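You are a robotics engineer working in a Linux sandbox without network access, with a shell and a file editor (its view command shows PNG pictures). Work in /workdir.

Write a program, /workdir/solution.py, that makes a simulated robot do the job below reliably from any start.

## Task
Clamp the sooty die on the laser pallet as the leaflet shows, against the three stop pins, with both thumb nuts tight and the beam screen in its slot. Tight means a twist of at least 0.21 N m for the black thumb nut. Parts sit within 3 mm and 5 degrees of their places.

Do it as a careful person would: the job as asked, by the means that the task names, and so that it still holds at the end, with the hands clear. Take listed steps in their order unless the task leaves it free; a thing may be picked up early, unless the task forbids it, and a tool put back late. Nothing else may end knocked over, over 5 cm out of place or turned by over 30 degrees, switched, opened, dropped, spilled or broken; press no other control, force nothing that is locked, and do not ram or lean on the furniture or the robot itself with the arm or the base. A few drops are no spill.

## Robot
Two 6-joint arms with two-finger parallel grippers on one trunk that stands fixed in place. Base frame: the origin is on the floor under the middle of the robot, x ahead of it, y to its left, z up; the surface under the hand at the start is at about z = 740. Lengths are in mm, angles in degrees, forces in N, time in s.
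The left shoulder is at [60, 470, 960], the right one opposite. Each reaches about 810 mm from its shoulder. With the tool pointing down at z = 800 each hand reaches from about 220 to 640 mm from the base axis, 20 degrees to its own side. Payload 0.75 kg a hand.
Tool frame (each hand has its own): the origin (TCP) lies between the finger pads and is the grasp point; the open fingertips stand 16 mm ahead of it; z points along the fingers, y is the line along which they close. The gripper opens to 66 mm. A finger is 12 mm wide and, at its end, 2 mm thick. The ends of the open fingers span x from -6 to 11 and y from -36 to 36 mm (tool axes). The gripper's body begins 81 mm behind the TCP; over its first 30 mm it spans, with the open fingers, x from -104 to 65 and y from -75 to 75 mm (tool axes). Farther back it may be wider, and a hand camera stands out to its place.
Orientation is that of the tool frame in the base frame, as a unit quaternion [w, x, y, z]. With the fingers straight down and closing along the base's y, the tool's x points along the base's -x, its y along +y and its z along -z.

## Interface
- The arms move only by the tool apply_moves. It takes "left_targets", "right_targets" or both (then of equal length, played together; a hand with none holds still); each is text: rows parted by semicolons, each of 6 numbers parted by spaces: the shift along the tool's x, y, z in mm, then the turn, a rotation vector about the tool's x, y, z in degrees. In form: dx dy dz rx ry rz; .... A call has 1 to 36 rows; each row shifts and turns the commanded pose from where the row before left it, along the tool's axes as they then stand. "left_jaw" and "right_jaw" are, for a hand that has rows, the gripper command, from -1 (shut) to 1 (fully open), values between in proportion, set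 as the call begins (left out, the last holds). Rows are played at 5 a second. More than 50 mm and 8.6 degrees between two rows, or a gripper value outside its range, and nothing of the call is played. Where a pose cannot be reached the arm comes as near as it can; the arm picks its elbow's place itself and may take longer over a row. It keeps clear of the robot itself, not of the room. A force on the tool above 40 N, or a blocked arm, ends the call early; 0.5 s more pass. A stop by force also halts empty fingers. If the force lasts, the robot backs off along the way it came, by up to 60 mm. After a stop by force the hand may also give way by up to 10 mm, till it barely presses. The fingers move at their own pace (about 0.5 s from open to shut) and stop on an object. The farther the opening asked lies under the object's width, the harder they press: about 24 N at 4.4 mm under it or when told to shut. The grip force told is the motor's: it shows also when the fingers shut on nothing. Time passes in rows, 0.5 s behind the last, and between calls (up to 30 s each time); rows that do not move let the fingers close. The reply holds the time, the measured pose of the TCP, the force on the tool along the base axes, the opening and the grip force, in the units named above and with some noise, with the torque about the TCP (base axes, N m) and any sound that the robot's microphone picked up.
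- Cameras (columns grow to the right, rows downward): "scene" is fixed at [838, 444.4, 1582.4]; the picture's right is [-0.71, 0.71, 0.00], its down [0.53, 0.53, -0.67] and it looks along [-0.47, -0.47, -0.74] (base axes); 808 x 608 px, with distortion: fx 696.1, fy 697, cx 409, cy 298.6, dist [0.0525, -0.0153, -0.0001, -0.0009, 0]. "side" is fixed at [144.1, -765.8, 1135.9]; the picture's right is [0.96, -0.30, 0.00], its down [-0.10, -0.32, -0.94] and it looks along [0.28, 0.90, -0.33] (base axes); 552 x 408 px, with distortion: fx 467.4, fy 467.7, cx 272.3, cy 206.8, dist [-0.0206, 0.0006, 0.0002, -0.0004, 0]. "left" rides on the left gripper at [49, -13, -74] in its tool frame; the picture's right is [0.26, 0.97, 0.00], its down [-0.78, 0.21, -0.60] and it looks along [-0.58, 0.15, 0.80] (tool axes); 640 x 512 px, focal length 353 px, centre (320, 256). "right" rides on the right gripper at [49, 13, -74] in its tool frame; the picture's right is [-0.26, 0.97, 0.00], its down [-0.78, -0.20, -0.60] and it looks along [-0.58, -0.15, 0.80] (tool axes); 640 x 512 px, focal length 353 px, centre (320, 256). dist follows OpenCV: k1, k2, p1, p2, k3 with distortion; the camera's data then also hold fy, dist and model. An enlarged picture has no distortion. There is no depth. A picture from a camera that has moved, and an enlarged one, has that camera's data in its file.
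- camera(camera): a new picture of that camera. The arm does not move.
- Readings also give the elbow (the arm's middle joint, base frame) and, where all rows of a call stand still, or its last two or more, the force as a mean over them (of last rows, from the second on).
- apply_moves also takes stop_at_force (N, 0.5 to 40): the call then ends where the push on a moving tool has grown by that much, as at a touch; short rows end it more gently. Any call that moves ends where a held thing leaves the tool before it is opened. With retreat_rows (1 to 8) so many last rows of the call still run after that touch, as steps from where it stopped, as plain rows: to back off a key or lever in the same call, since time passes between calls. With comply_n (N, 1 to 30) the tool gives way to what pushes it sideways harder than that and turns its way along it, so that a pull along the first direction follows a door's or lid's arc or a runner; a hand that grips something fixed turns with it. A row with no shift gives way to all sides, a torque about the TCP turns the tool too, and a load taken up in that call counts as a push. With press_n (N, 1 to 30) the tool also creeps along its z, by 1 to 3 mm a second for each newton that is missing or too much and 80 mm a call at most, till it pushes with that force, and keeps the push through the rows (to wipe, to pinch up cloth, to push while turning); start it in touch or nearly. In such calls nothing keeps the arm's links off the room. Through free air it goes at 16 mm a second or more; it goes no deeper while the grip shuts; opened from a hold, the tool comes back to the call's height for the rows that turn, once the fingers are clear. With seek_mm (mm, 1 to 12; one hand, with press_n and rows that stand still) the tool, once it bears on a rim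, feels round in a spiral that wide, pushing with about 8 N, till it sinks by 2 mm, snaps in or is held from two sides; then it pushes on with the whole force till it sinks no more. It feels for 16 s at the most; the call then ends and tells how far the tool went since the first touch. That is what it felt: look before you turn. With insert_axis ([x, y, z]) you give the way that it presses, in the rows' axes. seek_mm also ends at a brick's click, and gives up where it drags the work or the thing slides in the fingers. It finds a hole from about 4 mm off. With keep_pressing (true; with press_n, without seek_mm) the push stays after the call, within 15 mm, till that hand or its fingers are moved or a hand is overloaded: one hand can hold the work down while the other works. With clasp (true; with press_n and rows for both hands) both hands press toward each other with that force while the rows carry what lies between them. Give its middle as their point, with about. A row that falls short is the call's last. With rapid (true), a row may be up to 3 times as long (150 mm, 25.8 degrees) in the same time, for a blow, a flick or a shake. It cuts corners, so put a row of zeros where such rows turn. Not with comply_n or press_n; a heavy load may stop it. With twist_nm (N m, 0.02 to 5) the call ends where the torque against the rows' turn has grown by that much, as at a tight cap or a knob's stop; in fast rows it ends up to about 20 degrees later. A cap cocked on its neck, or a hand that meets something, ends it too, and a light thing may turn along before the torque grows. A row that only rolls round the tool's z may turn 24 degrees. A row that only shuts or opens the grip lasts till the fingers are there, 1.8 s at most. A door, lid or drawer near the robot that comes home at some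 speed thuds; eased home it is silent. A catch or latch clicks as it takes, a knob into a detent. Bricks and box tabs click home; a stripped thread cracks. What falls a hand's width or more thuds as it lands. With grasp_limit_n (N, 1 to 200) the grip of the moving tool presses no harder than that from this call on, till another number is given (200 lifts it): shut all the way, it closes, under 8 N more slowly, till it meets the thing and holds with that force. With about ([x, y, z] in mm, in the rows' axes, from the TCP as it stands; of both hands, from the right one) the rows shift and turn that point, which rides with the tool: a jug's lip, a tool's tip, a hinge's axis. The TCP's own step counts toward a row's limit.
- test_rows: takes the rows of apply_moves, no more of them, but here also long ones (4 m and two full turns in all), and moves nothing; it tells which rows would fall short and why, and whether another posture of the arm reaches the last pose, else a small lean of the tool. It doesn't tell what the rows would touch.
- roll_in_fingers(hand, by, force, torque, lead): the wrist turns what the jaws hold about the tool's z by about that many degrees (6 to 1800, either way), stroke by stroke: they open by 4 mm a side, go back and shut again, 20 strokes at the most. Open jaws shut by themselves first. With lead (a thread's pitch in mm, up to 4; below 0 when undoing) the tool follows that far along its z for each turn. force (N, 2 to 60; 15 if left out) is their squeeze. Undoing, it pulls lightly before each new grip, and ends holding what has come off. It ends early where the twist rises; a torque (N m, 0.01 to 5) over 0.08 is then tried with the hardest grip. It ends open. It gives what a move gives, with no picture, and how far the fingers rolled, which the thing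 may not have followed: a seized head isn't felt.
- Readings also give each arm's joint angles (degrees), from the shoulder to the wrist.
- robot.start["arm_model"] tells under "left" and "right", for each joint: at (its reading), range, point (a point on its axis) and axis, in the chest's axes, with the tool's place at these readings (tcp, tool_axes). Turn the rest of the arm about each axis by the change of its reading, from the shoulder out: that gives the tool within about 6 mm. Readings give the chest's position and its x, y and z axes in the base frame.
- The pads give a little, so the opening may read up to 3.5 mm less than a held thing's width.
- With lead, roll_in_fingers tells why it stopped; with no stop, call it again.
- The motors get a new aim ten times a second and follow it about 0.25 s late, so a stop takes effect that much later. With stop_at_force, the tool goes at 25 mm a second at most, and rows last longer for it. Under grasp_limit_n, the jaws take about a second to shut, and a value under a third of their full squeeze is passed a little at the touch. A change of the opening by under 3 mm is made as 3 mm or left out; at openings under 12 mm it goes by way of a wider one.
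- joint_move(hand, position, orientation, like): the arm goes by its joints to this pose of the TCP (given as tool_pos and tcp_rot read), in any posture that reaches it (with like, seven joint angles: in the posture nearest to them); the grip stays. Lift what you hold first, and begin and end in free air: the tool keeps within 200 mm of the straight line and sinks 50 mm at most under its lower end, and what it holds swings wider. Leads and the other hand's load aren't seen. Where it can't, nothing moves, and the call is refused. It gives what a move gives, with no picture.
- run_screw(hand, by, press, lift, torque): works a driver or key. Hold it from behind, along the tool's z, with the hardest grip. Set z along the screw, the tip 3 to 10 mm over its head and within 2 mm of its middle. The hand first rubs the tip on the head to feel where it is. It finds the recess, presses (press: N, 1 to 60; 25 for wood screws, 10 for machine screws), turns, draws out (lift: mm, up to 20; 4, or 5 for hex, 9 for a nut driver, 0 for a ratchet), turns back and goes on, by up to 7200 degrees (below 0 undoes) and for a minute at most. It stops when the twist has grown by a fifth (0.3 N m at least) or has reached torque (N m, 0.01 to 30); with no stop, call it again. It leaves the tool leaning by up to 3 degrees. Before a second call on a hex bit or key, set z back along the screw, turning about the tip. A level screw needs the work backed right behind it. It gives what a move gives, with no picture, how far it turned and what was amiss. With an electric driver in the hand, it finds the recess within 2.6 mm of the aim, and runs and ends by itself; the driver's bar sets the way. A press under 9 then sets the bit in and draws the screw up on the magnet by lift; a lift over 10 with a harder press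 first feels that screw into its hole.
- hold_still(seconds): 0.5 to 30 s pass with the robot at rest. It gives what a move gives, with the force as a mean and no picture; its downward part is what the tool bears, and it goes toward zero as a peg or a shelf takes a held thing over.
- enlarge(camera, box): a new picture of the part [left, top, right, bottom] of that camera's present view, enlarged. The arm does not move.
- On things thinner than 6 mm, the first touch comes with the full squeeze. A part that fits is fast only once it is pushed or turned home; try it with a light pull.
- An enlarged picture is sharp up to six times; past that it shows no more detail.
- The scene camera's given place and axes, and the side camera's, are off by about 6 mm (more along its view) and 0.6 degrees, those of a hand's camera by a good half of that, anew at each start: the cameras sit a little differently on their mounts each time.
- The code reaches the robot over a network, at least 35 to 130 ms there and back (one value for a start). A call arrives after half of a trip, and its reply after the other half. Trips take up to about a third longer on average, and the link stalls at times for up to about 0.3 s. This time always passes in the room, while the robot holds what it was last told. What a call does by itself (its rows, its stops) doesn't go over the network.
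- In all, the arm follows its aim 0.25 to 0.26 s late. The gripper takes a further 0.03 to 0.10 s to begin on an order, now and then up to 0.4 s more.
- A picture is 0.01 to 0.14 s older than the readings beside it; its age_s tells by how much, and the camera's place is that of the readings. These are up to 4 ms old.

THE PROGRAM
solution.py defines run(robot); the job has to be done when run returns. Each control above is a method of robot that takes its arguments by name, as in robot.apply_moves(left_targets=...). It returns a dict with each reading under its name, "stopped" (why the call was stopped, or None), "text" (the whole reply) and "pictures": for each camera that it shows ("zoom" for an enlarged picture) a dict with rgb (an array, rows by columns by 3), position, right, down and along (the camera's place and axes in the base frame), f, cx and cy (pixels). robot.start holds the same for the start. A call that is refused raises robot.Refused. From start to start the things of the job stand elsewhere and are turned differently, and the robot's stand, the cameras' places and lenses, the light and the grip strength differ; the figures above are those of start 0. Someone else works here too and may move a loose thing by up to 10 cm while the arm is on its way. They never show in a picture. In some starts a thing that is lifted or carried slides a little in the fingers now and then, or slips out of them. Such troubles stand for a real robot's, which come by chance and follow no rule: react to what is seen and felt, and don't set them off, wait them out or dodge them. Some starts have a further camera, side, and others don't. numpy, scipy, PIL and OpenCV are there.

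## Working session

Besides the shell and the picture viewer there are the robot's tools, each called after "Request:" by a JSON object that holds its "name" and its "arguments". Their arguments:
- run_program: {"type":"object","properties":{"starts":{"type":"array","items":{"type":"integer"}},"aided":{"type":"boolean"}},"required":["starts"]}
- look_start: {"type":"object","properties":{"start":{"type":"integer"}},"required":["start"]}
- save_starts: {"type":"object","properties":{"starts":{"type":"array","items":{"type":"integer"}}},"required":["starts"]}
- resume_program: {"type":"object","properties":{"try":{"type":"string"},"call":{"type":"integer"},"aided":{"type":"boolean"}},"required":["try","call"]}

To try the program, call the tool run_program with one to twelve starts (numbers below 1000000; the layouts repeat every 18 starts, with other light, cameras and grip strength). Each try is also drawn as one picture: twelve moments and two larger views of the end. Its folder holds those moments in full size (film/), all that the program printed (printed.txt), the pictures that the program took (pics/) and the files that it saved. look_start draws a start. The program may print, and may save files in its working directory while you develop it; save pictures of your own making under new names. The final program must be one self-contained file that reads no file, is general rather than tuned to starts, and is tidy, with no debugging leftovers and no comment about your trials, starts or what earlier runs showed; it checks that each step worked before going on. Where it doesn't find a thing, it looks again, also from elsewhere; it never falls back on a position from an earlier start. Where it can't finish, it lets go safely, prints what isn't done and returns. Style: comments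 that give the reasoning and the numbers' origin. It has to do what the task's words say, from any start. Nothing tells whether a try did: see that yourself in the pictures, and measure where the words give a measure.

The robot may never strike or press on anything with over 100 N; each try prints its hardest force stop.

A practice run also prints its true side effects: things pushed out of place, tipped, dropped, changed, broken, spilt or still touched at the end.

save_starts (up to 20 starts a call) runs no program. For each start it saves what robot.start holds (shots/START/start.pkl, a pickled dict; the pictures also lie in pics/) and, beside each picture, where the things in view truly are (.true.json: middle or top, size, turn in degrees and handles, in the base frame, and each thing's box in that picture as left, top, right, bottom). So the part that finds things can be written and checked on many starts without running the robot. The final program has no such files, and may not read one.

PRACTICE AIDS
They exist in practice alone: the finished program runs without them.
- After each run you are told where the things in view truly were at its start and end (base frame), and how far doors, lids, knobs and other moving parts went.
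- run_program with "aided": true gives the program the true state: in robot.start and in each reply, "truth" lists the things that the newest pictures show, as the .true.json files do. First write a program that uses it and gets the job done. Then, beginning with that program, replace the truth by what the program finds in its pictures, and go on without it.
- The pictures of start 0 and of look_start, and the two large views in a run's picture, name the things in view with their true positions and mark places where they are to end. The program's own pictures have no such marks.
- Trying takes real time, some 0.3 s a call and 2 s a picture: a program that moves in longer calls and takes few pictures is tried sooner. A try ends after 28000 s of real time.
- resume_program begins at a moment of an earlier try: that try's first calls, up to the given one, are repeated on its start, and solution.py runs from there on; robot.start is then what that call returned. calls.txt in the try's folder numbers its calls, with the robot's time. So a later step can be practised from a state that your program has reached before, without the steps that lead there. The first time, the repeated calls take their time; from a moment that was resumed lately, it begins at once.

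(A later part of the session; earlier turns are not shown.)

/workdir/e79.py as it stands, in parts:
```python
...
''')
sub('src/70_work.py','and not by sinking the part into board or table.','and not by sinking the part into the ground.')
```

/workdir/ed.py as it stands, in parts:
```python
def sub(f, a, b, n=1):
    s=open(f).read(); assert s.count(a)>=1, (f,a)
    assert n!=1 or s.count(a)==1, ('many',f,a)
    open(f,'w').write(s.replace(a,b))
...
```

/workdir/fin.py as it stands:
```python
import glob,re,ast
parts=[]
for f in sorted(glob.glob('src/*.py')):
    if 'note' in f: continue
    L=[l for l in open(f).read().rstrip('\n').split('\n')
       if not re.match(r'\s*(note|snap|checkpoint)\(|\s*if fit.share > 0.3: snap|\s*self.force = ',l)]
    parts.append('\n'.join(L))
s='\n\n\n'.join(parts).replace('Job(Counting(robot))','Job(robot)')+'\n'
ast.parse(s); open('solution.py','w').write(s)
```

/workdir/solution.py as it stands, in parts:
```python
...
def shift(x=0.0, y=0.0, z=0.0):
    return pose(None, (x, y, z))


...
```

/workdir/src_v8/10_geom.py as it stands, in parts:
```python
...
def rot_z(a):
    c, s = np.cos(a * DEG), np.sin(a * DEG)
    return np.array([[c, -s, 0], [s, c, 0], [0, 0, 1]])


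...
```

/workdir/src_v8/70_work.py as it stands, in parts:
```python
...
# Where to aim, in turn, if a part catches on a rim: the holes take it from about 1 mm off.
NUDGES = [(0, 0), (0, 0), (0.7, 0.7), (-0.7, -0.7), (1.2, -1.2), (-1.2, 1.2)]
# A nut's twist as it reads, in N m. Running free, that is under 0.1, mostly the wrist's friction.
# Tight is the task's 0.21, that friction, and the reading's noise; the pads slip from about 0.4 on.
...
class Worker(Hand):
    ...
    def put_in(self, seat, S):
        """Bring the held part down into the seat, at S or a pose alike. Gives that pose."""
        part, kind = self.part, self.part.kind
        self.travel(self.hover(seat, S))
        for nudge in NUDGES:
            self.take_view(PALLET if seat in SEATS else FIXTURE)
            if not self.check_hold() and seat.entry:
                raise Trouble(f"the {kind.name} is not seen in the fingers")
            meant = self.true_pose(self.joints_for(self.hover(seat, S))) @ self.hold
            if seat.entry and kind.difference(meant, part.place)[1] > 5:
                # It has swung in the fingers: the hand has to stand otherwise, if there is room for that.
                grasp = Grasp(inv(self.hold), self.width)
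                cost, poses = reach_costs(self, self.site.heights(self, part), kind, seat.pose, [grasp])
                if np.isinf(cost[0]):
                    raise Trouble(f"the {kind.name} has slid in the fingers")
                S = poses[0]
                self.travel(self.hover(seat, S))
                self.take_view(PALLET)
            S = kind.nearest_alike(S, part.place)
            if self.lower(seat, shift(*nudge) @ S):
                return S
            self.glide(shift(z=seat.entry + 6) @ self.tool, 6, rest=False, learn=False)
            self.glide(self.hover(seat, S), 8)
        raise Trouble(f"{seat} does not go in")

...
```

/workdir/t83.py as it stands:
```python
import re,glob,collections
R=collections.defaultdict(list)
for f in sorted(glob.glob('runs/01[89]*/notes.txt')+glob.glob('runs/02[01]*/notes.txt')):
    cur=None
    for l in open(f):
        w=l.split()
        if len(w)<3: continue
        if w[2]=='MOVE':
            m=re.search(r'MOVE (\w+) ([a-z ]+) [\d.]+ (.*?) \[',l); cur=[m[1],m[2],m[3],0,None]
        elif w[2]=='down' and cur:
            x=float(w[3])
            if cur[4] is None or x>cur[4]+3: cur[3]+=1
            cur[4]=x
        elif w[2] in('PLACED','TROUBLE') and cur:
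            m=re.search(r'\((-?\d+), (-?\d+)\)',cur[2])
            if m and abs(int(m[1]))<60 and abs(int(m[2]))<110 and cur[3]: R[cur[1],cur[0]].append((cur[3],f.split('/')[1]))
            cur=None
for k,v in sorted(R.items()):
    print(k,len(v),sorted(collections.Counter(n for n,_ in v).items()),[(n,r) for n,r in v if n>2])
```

```bash
cd /workdir && sed -i "s#sorted(glob.glob('runs/01\[89\]\*/notes.txt')+glob.glob('runs/02\[01\]\*/notes.txt'))#sorted(glob.glob('runs/027*/notes.txt'))#" t83.py && python t83.py; for s in 133 151 169 187; do echo == $s; grep -E "MOVE [a-z]+ thumb|PLACED thumb|TROUBLE" runs/027_start$s/notes.txt | cut -c1-125; done; grep -hE "candidate die" runs/027*/notes.txt | awk '$6>0.5' | cut -c1-100
```

```text
('beam screen', 'right') 10 [(1, 10)] []
('die', 'left') 7 [(1, 7)] []
('die', 'right') 3 [(1, 3)] []
('heel post', 'left') 19 [(1, 15), (2, 1), (3, 2), (4, 1)] [(3, '027_start149'), (4, '027_start151'), (3, '027_start187')]
('heel post', 'right') 1 [(1, 1)] []
('rest bar', 'left') 20 [(1, 20)] []
('rest bar', 'right') 1 [(1, 1)] []
('stop pin', 'left') 30 [(1, 26), (2, 2), (3, 2)] [(3, '027_start151'), (3, '027_start187')]
('strap clamp', 'left') 9 [(1, 8), (2, 1)] []
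('strap clamp', 'right') 11 [(1, 10), (2, 1)] []
('thumb nut', 'left') 18 [(1, 17), (2, 1)] []
('thumb nut', 'right') 2 [(1, 1), (2, 1)] []
== 133
  974  113 MOVE left thumb nut 0.00 the thumb nut at (0, 70) on the pallet [-97.96 107.08 -12.5 ] [45.54 37.14 92.2   0.67 51
 1039  120 PLACED thumb nut the thumb nut at (0, 70) on the pallet [-0.42  0.02  0.57 -0.43  0.15  0.  ]
 1046  125 MOVE left thumb nut 17.06 the thumb nut at (-124, 280) on the pallet [-192.64   50.34  -24.5 ] [  45.6    33.18  1
 1106  132 PLACED thumb nut None [ 0.34 -0.13 -0.63 -0.69  0.14  0.  ]
 1107  132 MOVE left thumb nut 4.54 the thumb nut at (0, -70) on the pallet [-123.58  280.48   -5.39] [ 54.94  36.5  115.64 -
 1172  139 PLACED thumb nut the thumb nut at (0, -70) on the pallet [ 0.11  0.09 -0.35  0.07  0.11  0.  ]
== 151
  995  120 MOVE left thumb nut 0.00 the thumb nut at (0, 70) on the pallet [-98.   107.17 -12.5 ] [45.61 37.57 91.42  0.41 52
 1063  127 PLACED thumb nut the thumb nut at (0, 70) on the pallet [ 0.19 -0.28  0.8  -0.3  -0.15  0.  ]
 1073  132 MOVE left thumb nut 17.06 the thumb nut at (-124, 280) on the pallet [-192.61   50.34  -24.5 ] [  45.98   33.08  1
 1134  139 PLACED thumb nut None [ 0.33 -0.63  0.33 -0.82  0.08  0.  ]
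 1134  139 MOVE left thumb nut 4.55 the thumb nut at (0, -70) on the pallet [-123.62  279.4    -5.4 ] [ 55.27  36.64 115.74 -
 1203  146 PLACED thumb nut the thumb nut at (0, -70) on the pallet [ 0.06 -0.03 -0.48  0.14  0.1   0.  ]
== 169
  929  112 MOVE left thumb nut 0.00 the thumb nut at (0, 70) on the pallet [-97.9  107.12 -12.5 ] [45.67 37.43 91.66  0.32 51
  992  119 PLACED thumb nut the thumb nut at (0, 70) on the pallet [ 0.04 -0.35  0.99 -0.44 -0.07  0.  ]
 1002  124 MOVE left thumb nut 17.06 the thumb nut at (-124, 280) on the pallet [-192.64   50.26  -24.5 ] [  45.91   33.05  1
 1060  130 PLACED thumb nut None [ 0.25  2.88 -0.34  0.02  0.22  0.  ]
 1061  130 MOVE left thumb nut 4.53 the thumb nut at (0, -70) on the pallet [-126.32  281.74   -5.39] [ 55.11  36.21 116.27 -
 1134  137 PLACED thumb nut the thumb nut at (0, -70) on the pallet [ 0.05  0.11 -0.24  0.09  0.13  0.  ]
== 187
 1032  118 MOVE left thumb nut 0.00 the thumb nut at (0, 70) on the pallet [-98.13 107.02 -12.5 ] [45.49 37.41 91.83  0.63 51
 1100  125 PLACED thumb nut the thumb nut at (0, 70) on the pallet [-0.15 -0.04  0.29 -0.35  0.23  0.  ]
 1105  130 MOVE left thumb nut 17.06 the thumb nut at (-124, 280) on the pallet [-192.66   50.19  -24.5 ] [  46.05   33.17  1
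 1163  136 PLACED thumb nut None [ 0.37  2.42  0.4  -0.09  0.14  0.  ]
 1163  136 MOVE left thumb nut 4.54 the thumb nut at (0, -70) on the pallet [-126.29  280.86   -5.39] [ 55.41  36.83 115.58 -
 1251  145 PLACED thumb nut the thumb nut at (0, -70) on the pallet [ 0.26 -0.01 -0.43  0.08  0.13  0.  ]
  221   39 candidate die 0.81 0.82 446 [ -29.84 -227.96  -11.13] [0.01 0.   1.  ]
  219   39 candidate die 0.78 0.83 465 [ -24.49 -183.93  -11.58] [0.01 0.   1.  ]
  223   41 candidate die 0.77 0.84 466 [ -27.07 -180.02  -11.89] [0. 0. 1.]
  236   44 candidate die 0.74 0.87 488 [ -33.98 -249.72  -11.69] [-0.01 -0.    1.  ]
  232   43 candidate die 0.85 0.82 443 [ -30.11 -227.96  -10.7 ] [0.01 0.   1.  ]
  216   39 candidate die 0.85 0.80 517 [ -29.08 -227.96  -12.05] [0. 0. 1.]
  662   99 candidate die 0.74 0.89 497 [-122.46    3.08  -12.01] [0.01 0.01 1.  ]
  210   38 candidate die 0.85 0.80 432 [ -30.1  -228.44  -10.72] [0.01 0.   1.  ]
  595   88 candidate die 0.76 0.81 457 [ -27.03 -226.03  -11.65] [0.01 0.   1.  ]
  189   33 candidate die 0.84 0.86 463 [ -29.79 -227.93  -11.12] [0.01 0.   1.  ]
  210   36 candidate die 0.82 0.85 459 [ -29.95 -228.01  -10.99] [0.01 0.   1.  ]
  196   35 candidate die 0.84 0.80 434 [ -29.89 -228.    -11.16] [0.01 0.   1.  ]
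```

```bash
cd /workdir && cat > e83.py <<'EOF'
from ed import *
sub('src/70_work.py','''NUDGES = [(0, 0), (0, 0), (0.7, 0.7), (-0.7, -0.7), (1.2, -1.2), (-1.2, 1.2)]
''','''NUDGES = np.array([(0, 0, 0), (0, 0, 0), (0.7, 0.7, 0), (-0.7, -0.7, 0), (1.2, -1.2, 0), (-1.2, 1.2, 0)])
''')
sub('src/70_work.py','''        for nudge in NUDGES:
''','''        # The pattern turns from round to round, so that a steady error of aim is met whichever way it lies.
        for nudge in NUDGES @ rot_z(45 * self.mishaps):
''')
EOF
python e83.py && grep -n "^def shift" -A3 src/10_geom.py && python fin.py && python lint.py | grep -v "in top"; diff final_v8.py solution.py; sed -n 1,32p solution.py; grep -nE '(#|""").*\b([Ss]tarts?|[Rr]uns?|[Tt]rials?|practice|tries|earlier|layout|debug|TODO)\b' solution.py | cut -c1-170; grep -nE "note\(|snap\(|checkpoint|Counting|pickle|open\(|truth|^import|^from" solution.py
```

```text
40:def shift(x=0.0, y=0.0, z=0.0):
41-    return pose(None, (x, y, z))
42-
43-
attrs? ['Refused', 'apply_moves', 'cached_property', 'default_rng', 'discard', 'enlarge', 'equations', 'joint_move', 'normal', 'simplices', 'uniform']
unused ['__str__', 'run']
long []
1801c1801
< NUDGES = [(0, 0), (0, 0), (0.7, 0.7), (-0.7, -0.7), (1.2, -1.2), (-1.2, 1.2)]
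---
> NUDGES = np.array([(0, 0, 0), (0, 0, 0), (0.7, 0.7, 0), (-0.7, -0.7, 0), (1.2, -1.2, 0), (-1.2, 1.2, 0)])
1974c1974,1975
<         for nudge in NUDGES:
---
>         # The pattern turns from round to round, so that a steady error of aim is met whichever way it lies.
>         for nudge in NUDGES @ rot_z(45 * self.mishaps):
"""Clamp the die on the laser pallet, as the leaflet shows.

The order is: three stop pins, two rest bars, the die against the pins, two heel posts, two
straps, two thumb nuts, which are then tightened, and last the beam screen.

The arms' readings are off by millimetres and degrees, and the fits leave about half a
millimetre. So everything is measured with the hand cameras, by fitting the edges of known
shapes: the pallet, which ties each arm's model to the world, a part before it is gripped, that
part in the fingers, and that part in its place. A step that went wrong is looked at and redone.
"""

import copy
import functools
import itertools

import cv2
import numpy as np
from scipy.spatial import ConvexHull
from scipy.spatial.transform import Rotation


# ---------------------------------------------------------------------------
# Poses. Lengths are in mm, angles in degrees; a pose is a 4 x 4 matrix.
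# ---------------------------------------------------------------------------

DEG = np.pi / 180
UP = np.array([0.0, 0.0, 1.0])


def rot_x(a):
    c, s = np.cos(a * DEG), np.sin(a * DEG)
    return np.array([[1, 0, 0], [0, c, -s], [0, s, c]])
782:# Link lengths as robot.start["arm_model"] gives them: the upper arm is cranked.
1081:        """All that this hand can run into; alone, once the other hand is out of the way."""
1649:    """Whether a shoulder that can't raise the part at the tool pose start would hang too low on the way to end."""
1696:    """A hand takes a part at start and brings it to end, which is a pose alike to the seat's."""
2103:        """Grip the nut start degrees into the sweep, turn it, let go and come back to its next flats.
2134:        """Run the nut down till it takes the wanted twist. Tells if it got there."""
2171:            # The hands start high over the table, so they can go straight apart.
2291:        """Look over the clamped work: later steps may have moved what earlier ones had seated."""
12:import copy
13:import functools
14:import itertools
16:import cv2
17:import numpy as np
18:from scipy.spatial import ConvexHull
19:from scipy.spatial.transform import Rotation
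```

```bash
cd /workdir && cp solution.py final_v9.py && rm -rf src_v9 && cp -r src src_v9 && md5sum solution.py && python -c "
import solution as s
print((s.NUDGES @ s.rot_z(45)).round(2).tolist(), s.shift(*(s.NUDGES @ s.rot_z(90))[2])[:3,3])" && rm -rf __pycache__
```

```text
0b4796da48ef82e8a44ccf1dc3ca772a  solution.py
[[0.0, 0.0, 0.0], [0.0, 0.0, 0.0], [0.99, 0.0, 0.0], [-0.99, -0.0, 0.0], [0.0, -1.7, 0.0], [-0.0, 1.7, 0.0]] [ 0.7 -0.7  0. ]
```

Request:
{"name": "run_program", "arguments": {"starts": [198,200,201,203,204,205,207,208,210,211,213,215]}}

```text
start 198: the program ran to its end; ended at 1770 s after 1131 calls; force stops 0; side effects: none; picture: runs/028_start198/film.png
truly, at the start (base frame, mm): stop pin middle [491.0, 292.0, 771.0], turned -36.0 degrees; stop pin middle [424.0, 274.0, 771.0], turned -54.0 degrees; stop pin middle [462.0, 203.0, 771.0], turned -90.0 degrees; sooty die middle [399.0, -154.0, 761.0], turned 73.0 degrees; rest bar middle [454.0, 337.0, 762.0], turned -117.0 degrees; heel post middle [427.0, 237.0, 779.0], turned -55.0 degrees; strap clamp middle [310.0, -65.0, 766.0], turned -90.0 degrees; rest bar middle [355.0, 389.0, 750.0], turned 165.0 degrees; heel post middle [390.0, 359.0, 767.0], turned 8.0 degrees; strap clamp middle [310.0, -198.0, 766.0], turned -90.0 degrees; beam screen middle [472.0, -198.0, 787.0], turned -90.0 degrees; black thumb nut middle [274.0, 183.0, 759.0], turned -128.0 degrees; black thumb nut middle [325.0, 90.0, 759.0], turned -14.0 degrees; laser pallet middle [424.0, 30.0, 794.0], turned -90.0 degrees; cream kit board middle [382.0, 30.0, 754.0], turned -90.0 degrees; pallet leaflet middle [700.0, -55.0, 873.0], turned -75.0 degrees
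truly, at the end (base frame, mm): stop pin middle [458.0, 5.0, 779.0], turned -36.0 degrees; stop pin middle [426.0, 80.0, 779.0], turned -24.0 degrees; stop pin middle [458.0, 52.0, 779.0], turned 10.0 degrees; sooty die middle [425.0, 30.0, 797.0], turned 90.0 degrees; rest bar middle [425.0, 5.0, 777.0], turned -90.0 degrees; heel post middle [425.0, -71.0, 787.0], turned -155.0 degrees; strap clamp middle [426.0, 100.0, 812.0], turned 90.0 degrees; rest bar middle [425.0, 53.0, 777.0], turned -90.0 degrees; heel post middle [426.0, 129.0, 786.0], turned 78.0 degrees; strap clamp middle [425.0, -42.0, 812.0], turned -90.0 degrees; beam screen middle [477.0, 28.0, 794.0], turned -90.0 degrees; black thumb nut middle [425.0, -41.0, 825.0], turned -60.0 degrees; black thumb nut middle [425.0, 99.0, 825.0], turned -152.0 degrees; blue t-shirt middle [593.0, -471.0, 786.0], its own corners (two of the hem, then the upper outer ends) [[636.0, -373.0, 742.0], [617.0, -405.0, 741.0], [553.0, -374.0, 771.0], [567.0, -375.0, 744.0]], the middle of its top edge [572.0, -530.0, 819.0], 12% lying open
Done: all parts seen in place, both nuts tight.

start 200: the program ran to its end; ended at 1992 s after 1243 calls; force stops 0; side effects: none; picture: runs/028_start200/film.png
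truly, at the start (base frame, mm): stop pin middle [503.0, 345.0, 759.0], turned 63.0 degrees; stop pin middle [555.0, 249.0, 759.0], turned 136.0 degrees; stop pin middle [531.0, 133.0, 771.0], turned 6.0 degrees; sooty die middle [439.0, -269.0, 761.0], turned 20.0 degrees; rest bar middle [355.0, 327.0, 746.0], turned 9.0 degrees; heel post middle [547.0, 357.0, 767.0], turned -130.0 degrees; strap clamp middle [360.0, -115.0, 766.0], turned -90.0 degrees; rest bar middle [426.0, 192.0, 762.0], turned 158.0 degrees; heel post middle [453.0, 316.0, 767.0], turned -160.0 degrees; strap clamp middle [360.0, -248.0, 766.0], turned -90.0 degrees; beam screen middle [522.0, -248.0, 787.0], turned -90.0 degrees; black thumb nut middle [316.0, 115.0, 759.0], turned 59.0 degrees; black thumb nut middle [319.0, 4.0, 759.0], turned -96.0 degrees; cream kit board middle [432.0, -20.0, 754.0], turned -90.0 degrees; laser pallet middle [474.0, -20.0, 794.0], turned -90.0 degrees
truly, at the end (base frame, mm): stop pin middle [508.0, -44.0, 779.0], turned -168.0 degrees; stop pin middle [476.0, 31.0, 779.0], turned -165.0 degrees; stop pin middle [508.0, 4.0, 779.0], turned -56.0 degrees; sooty die middle [476.0, -21.0, 797.0], turned 90.0 degrees; rest bar middle [475.0, -44.0, 777.0], turned -90.0 degrees; heel post middle [476.0, -119.0, 786.0], turned -79.0 degrees; strap clamp middle [476.0, 52.0, 812.0], turned 91.0 degrees; rest bar middle [475.0, 4.0, 777.0], turned -91.0 degrees; heel post middle [476.0, 80.0, 787.0], turned -71.0 degrees; strap clamp middle [476.0, -91.0, 812.0], turned -90.0 degrees; beam screen middle [527.0, -20.0, 794.0], turned -90.0 degrees; black thumb nut middle [475.0, 50.0, 825.0], turned -133.0 degrees; black thumb nut middle [475.0, -90.0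, 825.0], turned 35.0 degrees; blue t-shirt middle [643.0, -521.0, 786.0], its own corners (two of the hem, then the upper outer ends) [[686.0, -423.0, 742.0], [667.0, -455.0, 741.0], [603.0, -424.0, 771.0], [617.0, -425.0, 744.0]], the middle of its top edge [622.0, -580.0, 819.0], 12% lying open
Trouble: the rest bar is not where it was
Done: all parts seen in place, both nuts tight.

start 201: the program ran to its end; ended at 1672 s after 1102 calls; force stops 0; side effects: none; picture: runs/028_start201/film.png
truly, at the start (base frame, mm): stop pin middle [481.0, 463.0, 759.0], turned 59.0 degrees; stop pin middle [442.0, 348.0, 771.0], turned 109.0 degrees; stop pin middle [462.0, 253.0, 771.0], turned -90.0 degrees; sooty die middle [394.0, -148.0, 761.0], turned -90.0 degrees; rest bar middle [368.0, 456.0, 750.0], turned 142.0 degrees; heel post middle [421.0, 458.0, 767.0], turned 159.0 degrees; strap clamp middle [310.0, -15.0, 766.0], turned -90.0 degrees; rest bar middle [370.0, 337.0, 762.0], turned -13.0 degrees; heel post middle [454.0, 291.0, 779.0], turned -37.0 degrees; strap clamp middle [310.0, -148.0, 766.0], turned -90.0 degrees; beam screen middle [472.0, -148.0, 787.0], turned -90.0 degrees; black thumb nut middle [271.0, 218.0, 759.0], turned -18.0 degrees; black thumb nut middle [313.0, 136.0, 759.0], turned 113.0 degrees; laser pallet middle [424.0, 80.0, 794.0], turned -90.0 degrees; cream kit board middle [382.0, 80.0, 754.0], turned -90.0 degrees; pallet leaflet middle [694.0, -21.0, 873.0], turned -99.0 degrees
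truly, at the end (base frame, mm): stop pin middle [458.0, 55.0, 779.0], turned 168.0 degrees; stop pin middle [425.0, 131.0, 779.0], turned -165.0 degrees; stop pin middle [458.0, 103.0, 779.0], turned -90.0 degrees; sooty die middle [426.0, 81.0, 797.0], turned 90.0 degrees; rest bar middle [425.0, 104.0, 777.0], turned 90.0 degrees; heel post middle [425.0, -20.0, 786.0], turned 100.0 degrees; strap clamp middle [426.0, 152.0, 812.0], turned 90.0 degrees; rest bar middle [425.0, 55.0, 777.0], turned -90.0 degrees; heel post middle [426.0, 179.0, 786.0], turned 32.0 degrees; strap clamp middle [425.0, 8.0, 812.0], turned -90.0 degrees; beam screen middle [477.0, 79.0, 794.0], turned -90.0 degrees; black thumb nut middle [425.0, 10.0, 825.0], turned 36.0 degrees; black thumb nut middle [425.0, 150.0, 825.0], turned 42.0 degrees; blue t-shirt middle [593.0, -421.0, 786.0], its own corners (two of the hem, then the upper outer ends) [[636.0, -323.0, 742.0], [617.0, -355.0, 741.0], [553.0, -324.0, 771.0], [567.0, -325.0, 744.0]], the middle of its top edge [572.0, -480.0, 819.0], 12% lying open
Done: all parts seen in place, both nuts tight.

start 203: the program ran to its end; ended at 1808 s after 1151 calls; force stops 0; side effects: none; picture: runs/028_start203/film.png
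truly, at the start (base frame, mm): stop pin middle [412.0, 391.0, 771.0], turned 115.0 degrees; stop pin middle [431.0, 329.0, 771.0], turned 105.0 degrees; stop pin middle [479.0, 248.0, 771.0], turned 59.0 degrees; sooty die middle [394.0, -148.0, 761.0], turned -90.0 degrees; rest bar middle [521.0, 335.0, 750.0], turned 145.0 degrees; heel post middle [440.0, 377.0, 779.0], turned -172.0 degrees; strap clamp middle [310.0, -15.0, 766.0], turned -90.0 degrees; rest bar middle [469.0, 427.0, 750.0], turned -26.0 degrees; heel post middle [378.0, 431.0, 767.0], turned -103.0 degrees; strap clamp middle [310.0, -148.0, 766.0], turned -90.0 degrees; beam screen middle [472.0, -148.0, 787.0], turned -90.0 degrees; black thumb nut middle [277.0, 194.0, 759.0], turned 42.0 degrees; black thumb nut middle [329.0, 116.0, 759.0], turned 25.0 degrees; laser pallet middle [424.0, 80.0, 794.0], turned -90.0 degrees; cream kit board middle [382.0, 80.0, 754.0], turned -90.0 degrees; pallet leaflet middle [672.0, -31.0, 873.0], turned -81.0 degrees
truly, at the end (base frame, mm): stop pin middle [457.0, 55.0, 779.0], turned -85.0 degrees; stop pin middle [458.0, 103.0, 779.0], turned 104.0 degrees; stop pin middle [425.0, 130.0, 779.0], turned 149.0 degrees; sooty die middle [425.0, 80.0, 797.0], turned 90.0 degrees; rest bar middle [424.0, 104.0, 777.0], turned -90.0 degrees; heel post middle [424.0, -20.0, 786.0], turned 9.0 degrees; strap clamp middle [426.0, 151.0, 812.0], turned 90.0 degrees; rest bar middle [424.0, 56.0, 777.0], turned -90.0 degrees; heel post middle [425.0, 179.0, 787.0], turned -34.0 degrees; strap clamp middle [425.0, 8.0, 812.0], turned -91.0 degrees; beam screen middle [477.0, 79.0, 794.0], turned -90.0 degrees; black thumb nut middle [425.0, 150.0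, 825.0], turned -6.0 degrees; black thumb nut middle [425.0, 10.0, 825.0], turned -139.0 degrees; blue t-shirt middle [593.0, -421.0, 786.0], its own corners (two of the hem, then the upper outer ends) [[636.0, -323.0, 742.0], [617.0, -355.0, 741.0], [553.0, -324.0, 771.0], [567.0, -325.0, 744.0]], the middle of its top edge [572.0, -480.0, 819.0], 12% lying open; cream kit board middle [382.0, 80.0, 754.0], turned -90.0 degrees; laser pallet middle [425.0, 80.0, 794.0], turned -90.0 degrees
Done: all parts seen in place, both nuts tight.

start 204: the program ran to its end; ended at 1841 s after 1198 calls; force stops 0; side effects: none; picture: runs/028_start204/film.png
truly, at the start (base frame, mm): stop pin middle [547.0, 381.0, 771.0], turned 70.0 degrees; stop pin middle [546.0, 331.0, 771.0], turned -168.0 degrees; stop pin middle [512.0, 253.0, 771.0], turned -90.0 degrees; sooty die middle [475.0, -213.0, 761.0], turned 82.0 degrees; rest bar middle [413.0, 346.0, 762.0], turned -11.0 degrees; heel post middle [445.0, 426.0, 767.0], turned 31.0 degrees; strap clamp middle [360.0, -15.0, 766.0], turned -90.0 degrees; rest bar middle [470.0, 376.0, 762.0], turned -11.0 degrees; heel post middle [503.0, 446.0, 767.0], turned -107.0 degrees; strap clamp middle [360.0, -148.0, 766.0], turned -90.0 degrees; beam screen middle [522.0, -148.0, 787.0], turned -90.0 degrees; black thumb nut middle [368.0, 196.0, 759.0], turned 135.0 degrees; black thumb nut middle [330.0, 90.0, 759.0], turned -15.0 degrees; cream kit board middle [432.0, 80.0, 754.0], turned -90.0 degrees; laser pallet middle [474.0, 80.0, 794.0], turned -90.0 degrees; pallet leaflet middle [703.0, 137.0, 873.0], turned -86.0 degrees
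truly, at the end (base frame, mm): stop pin middle [507.0, 103.0, 779.0], turned 120.0 degrees; stop pin middle [475.0, 130.0, 779.0], turned -107.0 degrees; stop pin middle [507.0, 55.0, 779.0], turned 51.0 degrees; sooty die middle [475.0, 79.0, 797.0], turned 90.0 degrees; rest bar middle [474.0, 55.0, 777.0], turned -90.0 degrees; heel post middle [475.0, 179.0, 786.0], turned 102.0 degrees; strap clamp middle [475.0, 150.0, 812.0], turned 90.0 degrees; rest bar middle [474.0, 103.0, 777.0], turned -90.0 degrees; heel post middle [474.0, -21.0, 786.0], turned 132.0 degrees; strap clamp middle [473.0, 8.0, 812.0], turned -89.0 degrees; beam screen middle [526.0, 79.0, 794.0], turned -90.0 degrees; black thumb nut middle [474.0, 149.0, 825.0], turned 97.0 degrees; black thumb nut middle [474.0, 9.0, 825.0], turned 154.0 degrees; blue t-shirt middle [643.0, -421.0, 786.0], its own corners (two of the hem, then the upper outer ends) [[686.0, -323.0, 742.0], [667.0, -355.0, 741.0], [603.0, -324.0, 771.0], [617.0, -325.0, 744.0]], the middle of its top edge [622.0, -480.0, 819.0], 12% lying open
Done: all parts seen in place, both nuts tight.

start 205: the program ran to its end; ended at 1910 s after 1157 calls; force stops 0; side effects: none; picture: runs/028_start205/film.png
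truly, at the start (base frame, mm): stop pin middle [544.0, 408.0, 759.0], turned 21.0 degrees; stop pin middle [504.0, 363.0, 759.0], turned -100.0 degrees; stop pin middle [526.0, 207.0, 771.0], turned -118.0 degrees; sooty die middle [444.0, -198.0, 761.0], turned -90.0 degrees; rest bar middle [443.0, 382.0, 750.0], turned 180.0 degrees; heel post middle [379.0, 298.0, 779.0], turned 0.0 degrees; strap clamp middle [360.0, -65.0, 766.0], turned -90.0 degrees; rest bar middle [416.0, 251.0, 762.0], turned -173.0 degrees; heel post middle [481.0, 258.0, 779.0], turned 75.0 degrees; strap clamp middle [360.0, -198.0, 766.0], turned -90.0 degrees; beam screen middle [522.0, -198.0, 787.0], turned -90.0 degrees; black thumb nut middle [376.0, 137.0, 759.0], turned -101.0 degrees; black thumb nut middle [281.0, 80.0, 747.0], turned 73.0 degrees; laser pallet middle [474.0, 30.0, 794.0], turned -90.0 degrees; cream kit board middle [432.0, 30.0, 754.0], turned -90.0 degrees
truly, at the end (base frame, mm): stop pin middle [505.0, 5.0, 779.0], turned -61.0 degrees; stop pin middle [505.0, 53.0, 779.0], turned -9.0 degrees; stop pin middle [473.0, 80.0, 779.0], turned -29.0 degrees; sooty die middle [473.0, 29.0, 797.0], turned 90.0 degrees; rest bar middle [472.0, 54.0, 777.0], turned 89.0 degrees; heel post middle [472.0, -70.0, 787.0], turned -110.0 degrees; strap clamp middle [474.0, 101.0, 812.0], turned 89.0 degrees; rest bar middle [472.0, 5.0, 777.0], turned 90.0 degrees; heel post middle [473.0, 129.0, 786.0], turned 145.0 degrees; strap clamp middle [472.0, -42.0, 812.0], turned -90.0 degrees; beam screen middle [524.0, 29.0, 794.0], turned -90.0 degrees; black thumb nut middle [473.0, 100.0, 825.0], turned 104.0 degrees; black thumb nut middle [472.0, -40.0, 825.0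], turned 102.0 degrees; blue t-shirt middle [643.0, -471.0, 786.0], its own corners (two of the hem, then the upper outer ends) [[686.0, -373.0, 742.0], [667.0, -405.0, 741.0], [603.0, -374.0, 771.0], [617.0, -375.0, 744.0]], the middle of its top edge [622.0, -530.0, 819.0], 12% lying open
Trouble: the left arm was stopped: stopped in row 5 (left hand): the held thing left the tool; the commanded pose is now the measured one
Done: all parts seen in place, both nuts tight.

start 207: the program ran to its end; ended at 1729 s after 1058 calls; force stops 0; side effects: none; picture: runs/028_start207/film.png
truly, at the start (base frame, mm): stop pin middle [448.0, 349.0, 771.0], turned -75.0 degrees; stop pin middle [495.0, 263.0, 771.0], turned 134.0 degrees; stop pin middle [462.0, 203.0, 771.0], turned -90.0 degrees; sooty die middle [392.0, -274.0, 761.0], turned -88.0 degrees; rest bar middle [429.0, 403.0, 750.0], turned 145.0 degrees; heel post middle [349.0, 278.0, 779.0], turned -76.0 degrees; strap clamp middle [310.0, -65.0, 766.0], turned -90.0 degrees; rest bar middle [371.0, 397.0, 750.0], turned -55.0 degrees; heel post middle [394.0, 314.0, 779.0], turned 29.0 degrees; strap clamp middle [310.0, -198.0, 766.0], turned -90.0 degrees; beam screen middle [472.0, -198.0, 787.0], turned -90.0 degrees; black thumb nut middle [332.0, 149.0, 759.0], turned -77.0 degrees; black thumb nut middle [325.0, 29.0, 759.0], turned -136.0 degrees; laser pallet middle [424.0, 30.0, 794.0], turned -90.0 degrees; cream kit board middle [382.0, 30.0, 754.0], turned -90.0 degrees; pallet leaflet middle [659.0, 43.0, 873.0], turned -79.0 degrees
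truly, at the end (base frame, mm): stop pin middle [424.0, 79.0, 779.0], turned 14.0 degrees; stop pin middle [456.0, 3.0, 779.0], turned 65.0 degrees; stop pin middle [456.0, 52.0, 779.0], turned 80.0 degrees; sooty die middle [423.0, 28.0, 797.0], turned -91.0 degrees; rest bar middle [423.0, 4.0, 777.0], turned 89.0 degrees; heel post middle [424.0, 128.0, 786.0], turned -7.0 degrees; strap clamp middle [424.0, 99.0, 812.0], turned 90.0 degrees; rest bar middle [423.0, 52.0, 777.0], turned 89.0 degrees; heel post middle [423.0, -72.0, 787.0], turned -71.0 degrees; strap clamp middle [422.0, -44.0, 812.0], turned -89.0 degrees; beam screen middle [475.0, 27.0, 794.0], turned 90.0 degrees; black thumb nut middle [424.0, 98.0, 825.0], turned -118.0 degrees; black thumb nut middle [423.0, -42.0, 825.0], turned 17.0 degrees; blue t-shirt middle [593.0, -471.0, 786.0], its own corners (two of the hem, then the upper outer ends) [[636.0, -373.0, 742.0], [617.0, -405.0, 741.0], [553.0, -374.0, 771.0], [567.0, -375.0, 744.0]], the middle of its top edge [572.0, -530.0, 819.0], 12% lying open
Done: all parts seen in place, both nuts tight.

start 208: the program ran to its end; ended at 1877 s after 1172 calls; force stops 0; side effects: none; picture: runs/028_start208/film.png
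truly, at the start (base frame, mm): stop pin middle [562.0, 357.0, 759.0], turned 13.0 degrees; stop pin middle [500.0, 331.0, 771.0], turned -147.0 degrees; stop pin middle [582.0, 257.0, 748.0], turned -91.0 degrees; sooty die middle [418.0, -100.0, 761.0], turned 90.0 degrees; rest bar middle [466.0, 376.0, 762.0], turned -167.0 degrees; heel post middle [531.0, 459.0, 767.0], turned -46.0 degrees; strap clamp middle [360.0, -15.0, 766.0], turned -90.0 degrees; rest bar middle [388.0, 392.0, 762.0], turned 0.0 degrees; heel post middle [363.0, 283.0, 779.0], turned -157.0 degrees; strap clamp middle [360.0, -148.0, 766.0], turned -90.0 degrees; beam screen middle [522.0, -148.0, 787.0], turned -90.0 degrees; black thumb nut middle [325.0, 235.0, 759.0], turned 109.0 degrees; black thumb nut middle [360.0, 95.0, 759.0], turned -90.0 degrees; cream kit board middle [432.0, 80.0, 754.0], turned -90.0 degrees; laser pallet middle [474.0, 80.0, 794.0], turned -90.0 degrees
truly, at the end (base frame, mm): stop pin middle [507.0, 56.0, 779.0], turned -18.0 degrees; stop pin middle [507.0, 104.0, 779.0], turned 93.0 degrees; stop pin middle [475.0, 131.0, 779.0], turned -123.0 degrees; sooty die middle [475.0, 81.0, 797.0], turned 90.0 degrees; rest bar middle [474.0, 56.0, 777.0], turned 90.0 degrees; heel post middle [475.0, 180.0, 787.0], turned 21.0 degrees; strap clamp middle [474.0, 152.0, 812.0], turned 91.0 degrees; rest bar middle [474.0, 105.0, 777.0], turned -90.0 degrees; heel post middle [474.0, -19.0, 786.0], turned 102.0 degrees; strap clamp middle [475.0, 9.0, 812.0], turned -89.0 degrees; beam screen middle [526.0, 80.0, 794.0], turned -90.0 degrees; black thumb nut middle [474.0, 10.0, 825.0], turned -58.0 degrees; black thumb nut middle [474.0, 150.0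, 825.0], turned -128.0 degrees; blue t-shirt middle [643.0, -421.0, 786.0], its own corners (two of the hem, then the upper outer ends) [[686.0, -323.0, 742.0], [667.0, -355.0, 741.0], [603.0, -324.0, 771.0], [617.0, -325.0, 744.0]], the middle of its top edge [622.0, -480.0, 819.0], 12% lying open
Done: all parts seen in place, both nuts tight.

start 210: the program ran to its end; ended at 2216 s after 1369 calls; force stops 0; side effects: none; picture: runs/028_start210/film.png
truly, at the start (base frame, mm): stop pin middle [562.0, 315.0, 771.0], turned -90.0 degrees; stop pin middle [639.0, 259.0, 748.0], turned 86.0 degrees; stop pin middle [512.0, 175.0, 771.0], turned -69.0 degrees; sooty die middle [496.0, -249.0, 761.0], turned 146.0 degrees; rest bar middle [514.0, 239.0, 762.0], turned 174.0 degrees; heel post middle [605.0, 350.0, 767.0], turned -29.0 degrees; strap clamp middle [410.0, -65.0, 766.0], turned -90.0 degrees; rest bar middle [436.0, 364.0, 758.0], turned -27.0 degrees; heel post middle [478.0, 334.0, 779.0], turned 132.0 degrees; strap clamp middle [410.0, -198.0, 766.0], turned -90.0 degrees; beam screen middle [572.0, -198.0, 787.0], turned -90.0 degrees; black thumb nut middle [410.0, 115.0, 759.0], turned -90.0 degrees; black thumb nut middle [367.0, 26.0, 759.0], turned -173.0 degrees; cream kit board middle [482.0, 30.0, 754.0], turned -90.0 degrees; laser pallet middle [524.0, 30.0, 794.0], turned -90.0 degrees
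truly, at the end (base frame, mm): stop pin middle [555.0, 6.0, 779.0], turned 0.0 degrees; stop pin middle [523.0, 82.0, 779.0], turned 79.0 degrees; stop pin middle [556.0, 54.0, 779.0], turned -159.0 degrees; sooty die middle [523.0, 32.0, 797.0], turned 90.0 degrees; rest bar middle [522.0, 7.0, 777.0], turned -90.0 degrees; heel post middle [523.0, 131.0, 787.0], turned -98.0 degrees; strap clamp middle [524.0, 103.0, 812.0], turned 90.0 degrees; rest bar middle [522.0, 55.0, 777.0], turned -90.0 degrees; heel post middle [523.0, -69.0, 786.0], turned -128.0 degrees; strap clamp middle [523.0, -41.0, 812.0], turned -90.0 degrees; beam screen middle [574.0, 31.0, 794.0], turned -90.0 degrees; black thumb nut middle [523.0, -39.0, 825.0], turned 140.0 degrees; black thumb nut middle [523.0, 101.0, 825.0], turned -108.0 degrees
Trouble: the rest bar lies otherwise than thought
Trouble: the rest bar is not where it was
Done: all parts seen in place, both nuts tight.

start 211: the program ran to its end; ended at 1889 s after 1181 calls; force stops 0; side effects: none; picture: runs/028_start211/film.png
truly, at the start (base frame, mm): stop pin middle [493.0, 375.0, 771.0], turned 9.0 degrees; stop pin middle [447.0, 292.0, 771.0], turned -44.0 degrees; stop pin middle [432.0, 251.0, 771.0], turned 23.0 degrees; sooty die middle [394.0, -148.0, 761.0], turned -90.0 degrees; rest bar middle [358.0, 373.0, 762.0], turned -5.0 degrees; heel post middle [487.0, 421.0, 767.0], turned 177.0 degrees; strap clamp middle [310.0, -15.0, 766.0], turned -90.0 degrees; rest bar middle [414.0, 350.0, 762.0], turned 21.0 degrees; heel post middle [538.0, 293.0, 749.0], turned 96.0 degrees; strap clamp middle [310.0, -148.0, 766.0], turned -90.0 degrees; beam screen middle [472.0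, -148.0, 787.0], turned -90.0 degrees; black thumb nut middle [312.0, 206.0, 759.0], turned -86.0 degrees; black thumb nut middle [275.0, 101.0, 759.0], turned -177.0 degrees; laser pallet middle [424.0, 80.0, 794.0], turned -90.0 degrees; cream kit board middle [382.0, 80.0, 754.0], turned -90.0 degrees; pallet leaflet middle [706.0, 27.0, 873.0], turned -75.0 degrees
truly, at the end (base frame, mm): stop pin middle [427.0, 128.0, 779.0], turned 99.0 degrees; stop pin middle [459.0, 101.0, 779.0], turned -44.0 degrees; stop pin middle [459.0, 53.0, 779.0], turned -168.0 degrees; sooty die middle [426.0, 77.0, 797.0], turned 89.0 degrees; rest bar middle [426.0, 102.0, 777.0], turned 90.0 degrees; heel post middle [427.0, 177.0, 786.0], turned -113.0 degrees; strap clamp middle [427.0, 149.0, 812.0], turned 90.0 degrees; rest bar middle [426.0, 54.0, 777.0], turned 90.0 degrees; heel post middle [426.0, -22.0, 786.0], turned 179.0 degrees; strap clamp middle [426.0, 6.0, 812.0], turned -90.0 degrees; beam screen middle [478.0, 77.0, 794.0], turned -90.0 degrees; black thumb nut middle [426.0, 147.0, 825.0], turned -132.0 degrees; black thumb nut middle [426.0, 8.0, 825.0], turned -89.0 degrees; blue t-shirt middle [593.0, -421.0, 786.0], its own corners (two of the hem, then the upper outer ends) [[636.0, -323.0, 742.0], [617.0, -355.0, 741.0], [553.0, -324.0, 771.0], [567.0, -325.0, 744.0]], the middle of its top edge [572.0, -480.0, 819.0], 12% lying open
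Trouble: the rest bar lies otherwise than thought
Trouble: the heel post is not where it was
Done: all parts seen in place, both nuts tight.

start 213: the program ran to its end; ended at 1978 s after 1206 calls; force stops 0; side effects: none; picture: runs/028_start213/film.png
truly, at the start (base frame, mm): stop pin middle [545.0, 459.0, 759.0], turned -116.0 degrees; stop pin middle [621.0, 391.0, 759.0], turned 106.0 degrees; stop pin middle [562.0, 253.0, 771.0], turned -90.0 degrees; sooty die middle [476.0, -136.0, 761.0], turned 102.0 degrees; rest bar middle [487.0, 353.0, 762.0], turned 118.0 degrees; heel post middle [589.0, 429.0, 767.0], turned 158.0 degrees; strap clamp middle [410.0, -15.0, 766.0], turned -90.0 degrees; rest bar middle [465.0, 416.0, 750.0], turned 82.0 degrees; heel post middle [616.0, 343.0, 767.0], turned -129.0 degrees; strap clamp middle [410.0, -148.0, 766.0], turned -90.0 degrees; beam screen middle [572.0, -148.0, 787.0], turned -90.0 degrees; black thumb nut middle [410.0, 219.0, 759.0], turned 109.0 degrees; black thumb nut middle [393.0, 97.0, 759.0], turned -171.0 degrees; cream kit board middle [482.0, 80.0, 754.0], turned -90.0 degrees; laser pallet middle [524.0, 80.0, 794.0], turned -90.0 degrees; pallet leaflet middle [772.0, 110.0, 873.0], turned -84.0 degrees
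truly, at the end (base frame, mm): stop pin middle [559.0, 54.0, 779.0], turned -116.0 degrees; stop pin middle [559.0, 102.0, 779.0], turned 108.0 degrees; stop pin middle [526.0, 128.0, 779.0], turned -54.0 degrees; sooty die middle [527.0, 78.0, 797.0], turned 90.0 degrees; rest bar middle [526.0, 102.0, 777.0], turned 90.0 degrees; heel post middle [526.0, 177.0, 786.0], turned -131.0 degrees; strap clamp middle [527.0, 149.0, 812.0], turned 90.0 degrees; rest bar middle [526.0, 54.0, 777.0], turned 90.0 degrees; heel post middle [527.0, -23.0, 786.0], turned -167.0 degrees; strap clamp middle [526.0, 6.0, 812.0], turned -89.0 degrees; beam screen middle [578.0, 78.0, 794.0], turned -90.0 degrees; black thumb nut middle [526.0, 8.0, 825.0], turned 160.0 degrees; black thumb nut middle [526.0, 148.0, 825.0], turned -80.0 degrees
Trouble: the right arm was stopped: stopped in row 9 (right hand): the held thing left the tool; the commanded pose is now the measured one
Done: all parts seen in place, both nuts tight.

start 215: the program ran to its end; ended at 1888 s after 1188 calls; force stops 0; side effects: none; picture: runs/028_start215/film.png
truly, at the start (base frame, mm): stop pin middle [535.0, 244.0, 748.0], turned -89.0 degrees; stop pin middle [493.0, 147.0, 771.0], turned -177.0 degrees; stop pin middle [476.0, 79.0, 771.0], turned -76.0 degrees; sooty die middle [414.0, -253.0, 761.0], turned 119.0 degrees; rest bar middle [357.0, 217.0, 762.0], turned 156.0 degrees; heel post middle [417.0, 244.0, 779.0], turned -174.0 degrees; strap clamp middle [310.0, -165.0, 766.0], turned -90.0 degrees; rest bar middle [502.0, 300.0, 750.0], turned -25.0 degrees; heel post middle [437.0, 207.0, 779.0], turned 12.0 degrees; strap clamp middle [310.0, -298.0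, 766.0], turned -90.0 degrees; beam screen middle [472.0, -298.0, 787.0], turned -90.0 degrees; black thumb nut middle [307.0, 63.0, 759.0], turned -111.0 degrees; black thumb nut middle [301.0, -66.0, 759.0], turned -163.0 degrees; laser pallet middle [424.0, -70.0, 794.0], turned -90.0 degrees; cream kit board middle [382.0, -70.0, 754.0], turned -90.0 degrees; pallet leaflet middle [651.0, -157.0, 873.0], turned -88.0 degrees
truly, at the end (base frame, mm): stop pin middle [427.0, -20.0, 779.0], turned 145.0 degrees; stop pin middle [459.0, -47.0, 779.0], turned 94.0 degrees; stop pin middle [459.0, -95.0, 779.0], turned -125.0 degrees; sooty die middle [427.0, -70.0, 797.0], turned -91.0 degrees; rest bar middle [426.0, -47.0, 777.0], turned 90.0 degrees; heel post middle [427.0, 29.0, 786.0], turned -94.0 degrees; strap clamp middle [427.0, 2.0, 812.0], turned 90.0 degrees; rest bar middle [426.0, -95.0, 777.0], turned -90.0 degrees; heel post middle [426.0, -171.0, 787.0], turned 83.0 degrees; strap clamp middle [426.0, -143.0, 812.0], turned -90.0 degrees; beam screen middle [479.0, -71.0, 794.0], turned -90.0 degrees; black thumb nut middle [427.0, -1.0, 825.0], turned -95.0 degrees; black thumb nut middle [426.0, -141.0, 825.0], turned 151.0 degrees; blue t-shirt middle [593.0, -571.0, 786.0], its own corners (two of the hem, then the upper outer ends) [[636.0, -473.0, 742.0], [617.0, -505.0, 741.0], [553.0, -474.0, 771.0], [567.0, -475.0, 744.0]], the middle of its top edge [572.0, -630.0, 819.0], 12% lying open
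Done: all parts seen in place, both nuts tight.
```

```bash
cd /workdir && md5sum solution.py final_v9.py; python3 -c "import ast;ast.parse(open('solution.py').read());print('ok')"; wc -l solution.py; ls runs | tail -20; cat chk.py
```

```text
0b4796da48ef82e8a44ccf1dc3ca772a  solution.py
0b4796da48ef82e8a44ccf1dc3ca772a  final_v9.py
ok
2342 solution.py
027_start145
027_start146
027_start147
027_start148
027_start149
027_start151
027_start169
027_start187
028_start198
028_start200
028_start201
028_start203
028_start204
028_start205
028_start207
028_start208
028_start210
028_start211
028_start213
028_start215
import numpy as np
# true end positions from the reply: pins, die, bars, posts, straps, screen, nuts (x, y, z)
E={132:"477 127 779;510 100 779;510 52 779;478 76 797;477 52 777;477 101 777;478 176 786;477 -24 787;478 148 812;476 4 812;529 76 794;477 7 825;477 147 825",
133:"510 7 779;477 82 779;510 55 779;478 32 797;477 55 777;477 7 777;477 131 786;477 -68 786;478 102 812;477 -40 812;529 31 794;477 101 825;477 -39 825",
134:"426 179 779;459 104 779;459 152 779;426 129 797;426 152 777;426 104 777;426 28 786;427 228 786;427 200 812;426 56 812;478 128 794;426 58 825;426 198 825",
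135:"427 81 779;460 54 779;459 6 779;427 30 797;426 54 777;426 6 777;427 130 786;427 -70 786;428 101 812;426 -41 812;479 29 794;427 100 825;426 -40 825",
136:"508 56 779;508 103 779;476 131 779;476 80 797;475 104 777;475 56 777;475 -20 786;476 180 786;476 151 812;474 7 812;527 79 794;475 10 825;476 150 825",
137:"509 8 779;509 55 779;476 82 779;476 30 797;475 7 777;475 56 777;476 -69 786;476 131 786;476 103 812;476 -40 812;528 31 794;476 101 825;476 -39 825",
138:"556 5 779;523 81 779;556 53 779;523 30 797;522 6 777;523 54 777;523 -70 787;524 130 786;524 101 812;523 -42 812;575 30 794;523 100 825;523 -40 825",
139:"426 130 779;458 102 779;457 54 779;425 79 797;425 103 777;424 55 777;426 179 786;424 -21 786;426 150 812;425 8 812;477 78 794;425 149 825;425 9 825",
140:"457 154 779;456 106 779;424 181 779;423 130 797;423 106 777;424 154 777;424 30 786;424 230 786;425 202 812;424 58 812;476 130 794;423 60 825;424 200 825",
141:"557 56 779;557 104 779;524 131 779;525 81 797;524 105 777;524 57 777;525 180 786;524 -20 786;525 152 812;524 9 812;576 81 794;524 150 825;524 10 825",
142:"475 130 779;507 103 779;507 55 779;474 80 797;474 103 777;474 55 777;475 -21 786;475 179 786;476 150 812;475 8 812;527 78 794;475 149 825;474 9 825",
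143:"426 -19 779;459 -46 779;459 -94 779;426 -70 797;425 -94 777;425 -46 777;426 30 787;426 -169 787;427 2 812;426 -142 812;478 -71 794;426 0 825;426 -140 825"}
G=np.array([(32.3,24,7),(32.3,-24,7),(0,50.3,7),(.3,.3,25),(0,24,5.5),(0,-24,5.5),(0,100,14.5),(0,-100,14.5),(0,72.3,40),(0,-72.3,40),(52,0,22),(0,70,53.5),(0,-70,53.5)])
for s,t in E.items():
    P=np.array([[float(x) for x in p.split()] for p in t.split(';')]); c=np.r_[P[-2:,:2].mean(0),772]
    d=np.linalg.norm((P-c)[:,None]-G[None],axis=2); print(s,'worst %.1f mm, die %.1f'%(d.min(0).max(),d[3,3]), len(set(d.argmin(1))))
```

```bash
cd /workdir && ls runs/028_start213; for d in runs/028_*; do echo "== $d"; cat $d/printed.txt | tail -25; done
```

```text
calls.txt
film
film.png
pics
printed.txt
solution.py
== runs/028_start198
Done: all parts seen in place, both nuts tight.
== runs/028_start200
Trouble: the rest bar is not where it was
Done: all parts seen in place, both nuts tight.
== runs/028_start201
Done: all parts seen in place, both nuts tight.
== runs/028_start203
Done: all parts seen in place, both nuts tight.
== runs/028_start204
Done: all parts seen in place, both nuts tight.
== runs/028_start205
Trouble: the left arm was stopped: stopped in row 5 (left hand): the held thing left the tool; the commanded pose is now the measured one
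Done: all parts seen in place, both nuts tight.
== runs/028_start207
Done: all parts seen in place, both nuts tight.
== runs/028_start208
Done: all parts seen in place, both nuts tight.
== runs/028_start210
Trouble: the rest bar lies otherwise than thought
Trouble: the rest bar is not where it was
Done: all parts seen in place, both nuts tight.
== runs/028_start211
Trouble: the rest bar lies otherwise than thought
Trouble: the heel post is not where it was
Done: all parts seen in place, both nuts tight.
== runs/028_start213
Trouble: the right arm was stopped: stopped in row 9 (right hand): the held thing left the tool; the commanded pose is now the measured one
Done: all parts seen in place, both nuts tight.
== runs/028_start215
Done: all parts seen in place, both nuts tight.
```

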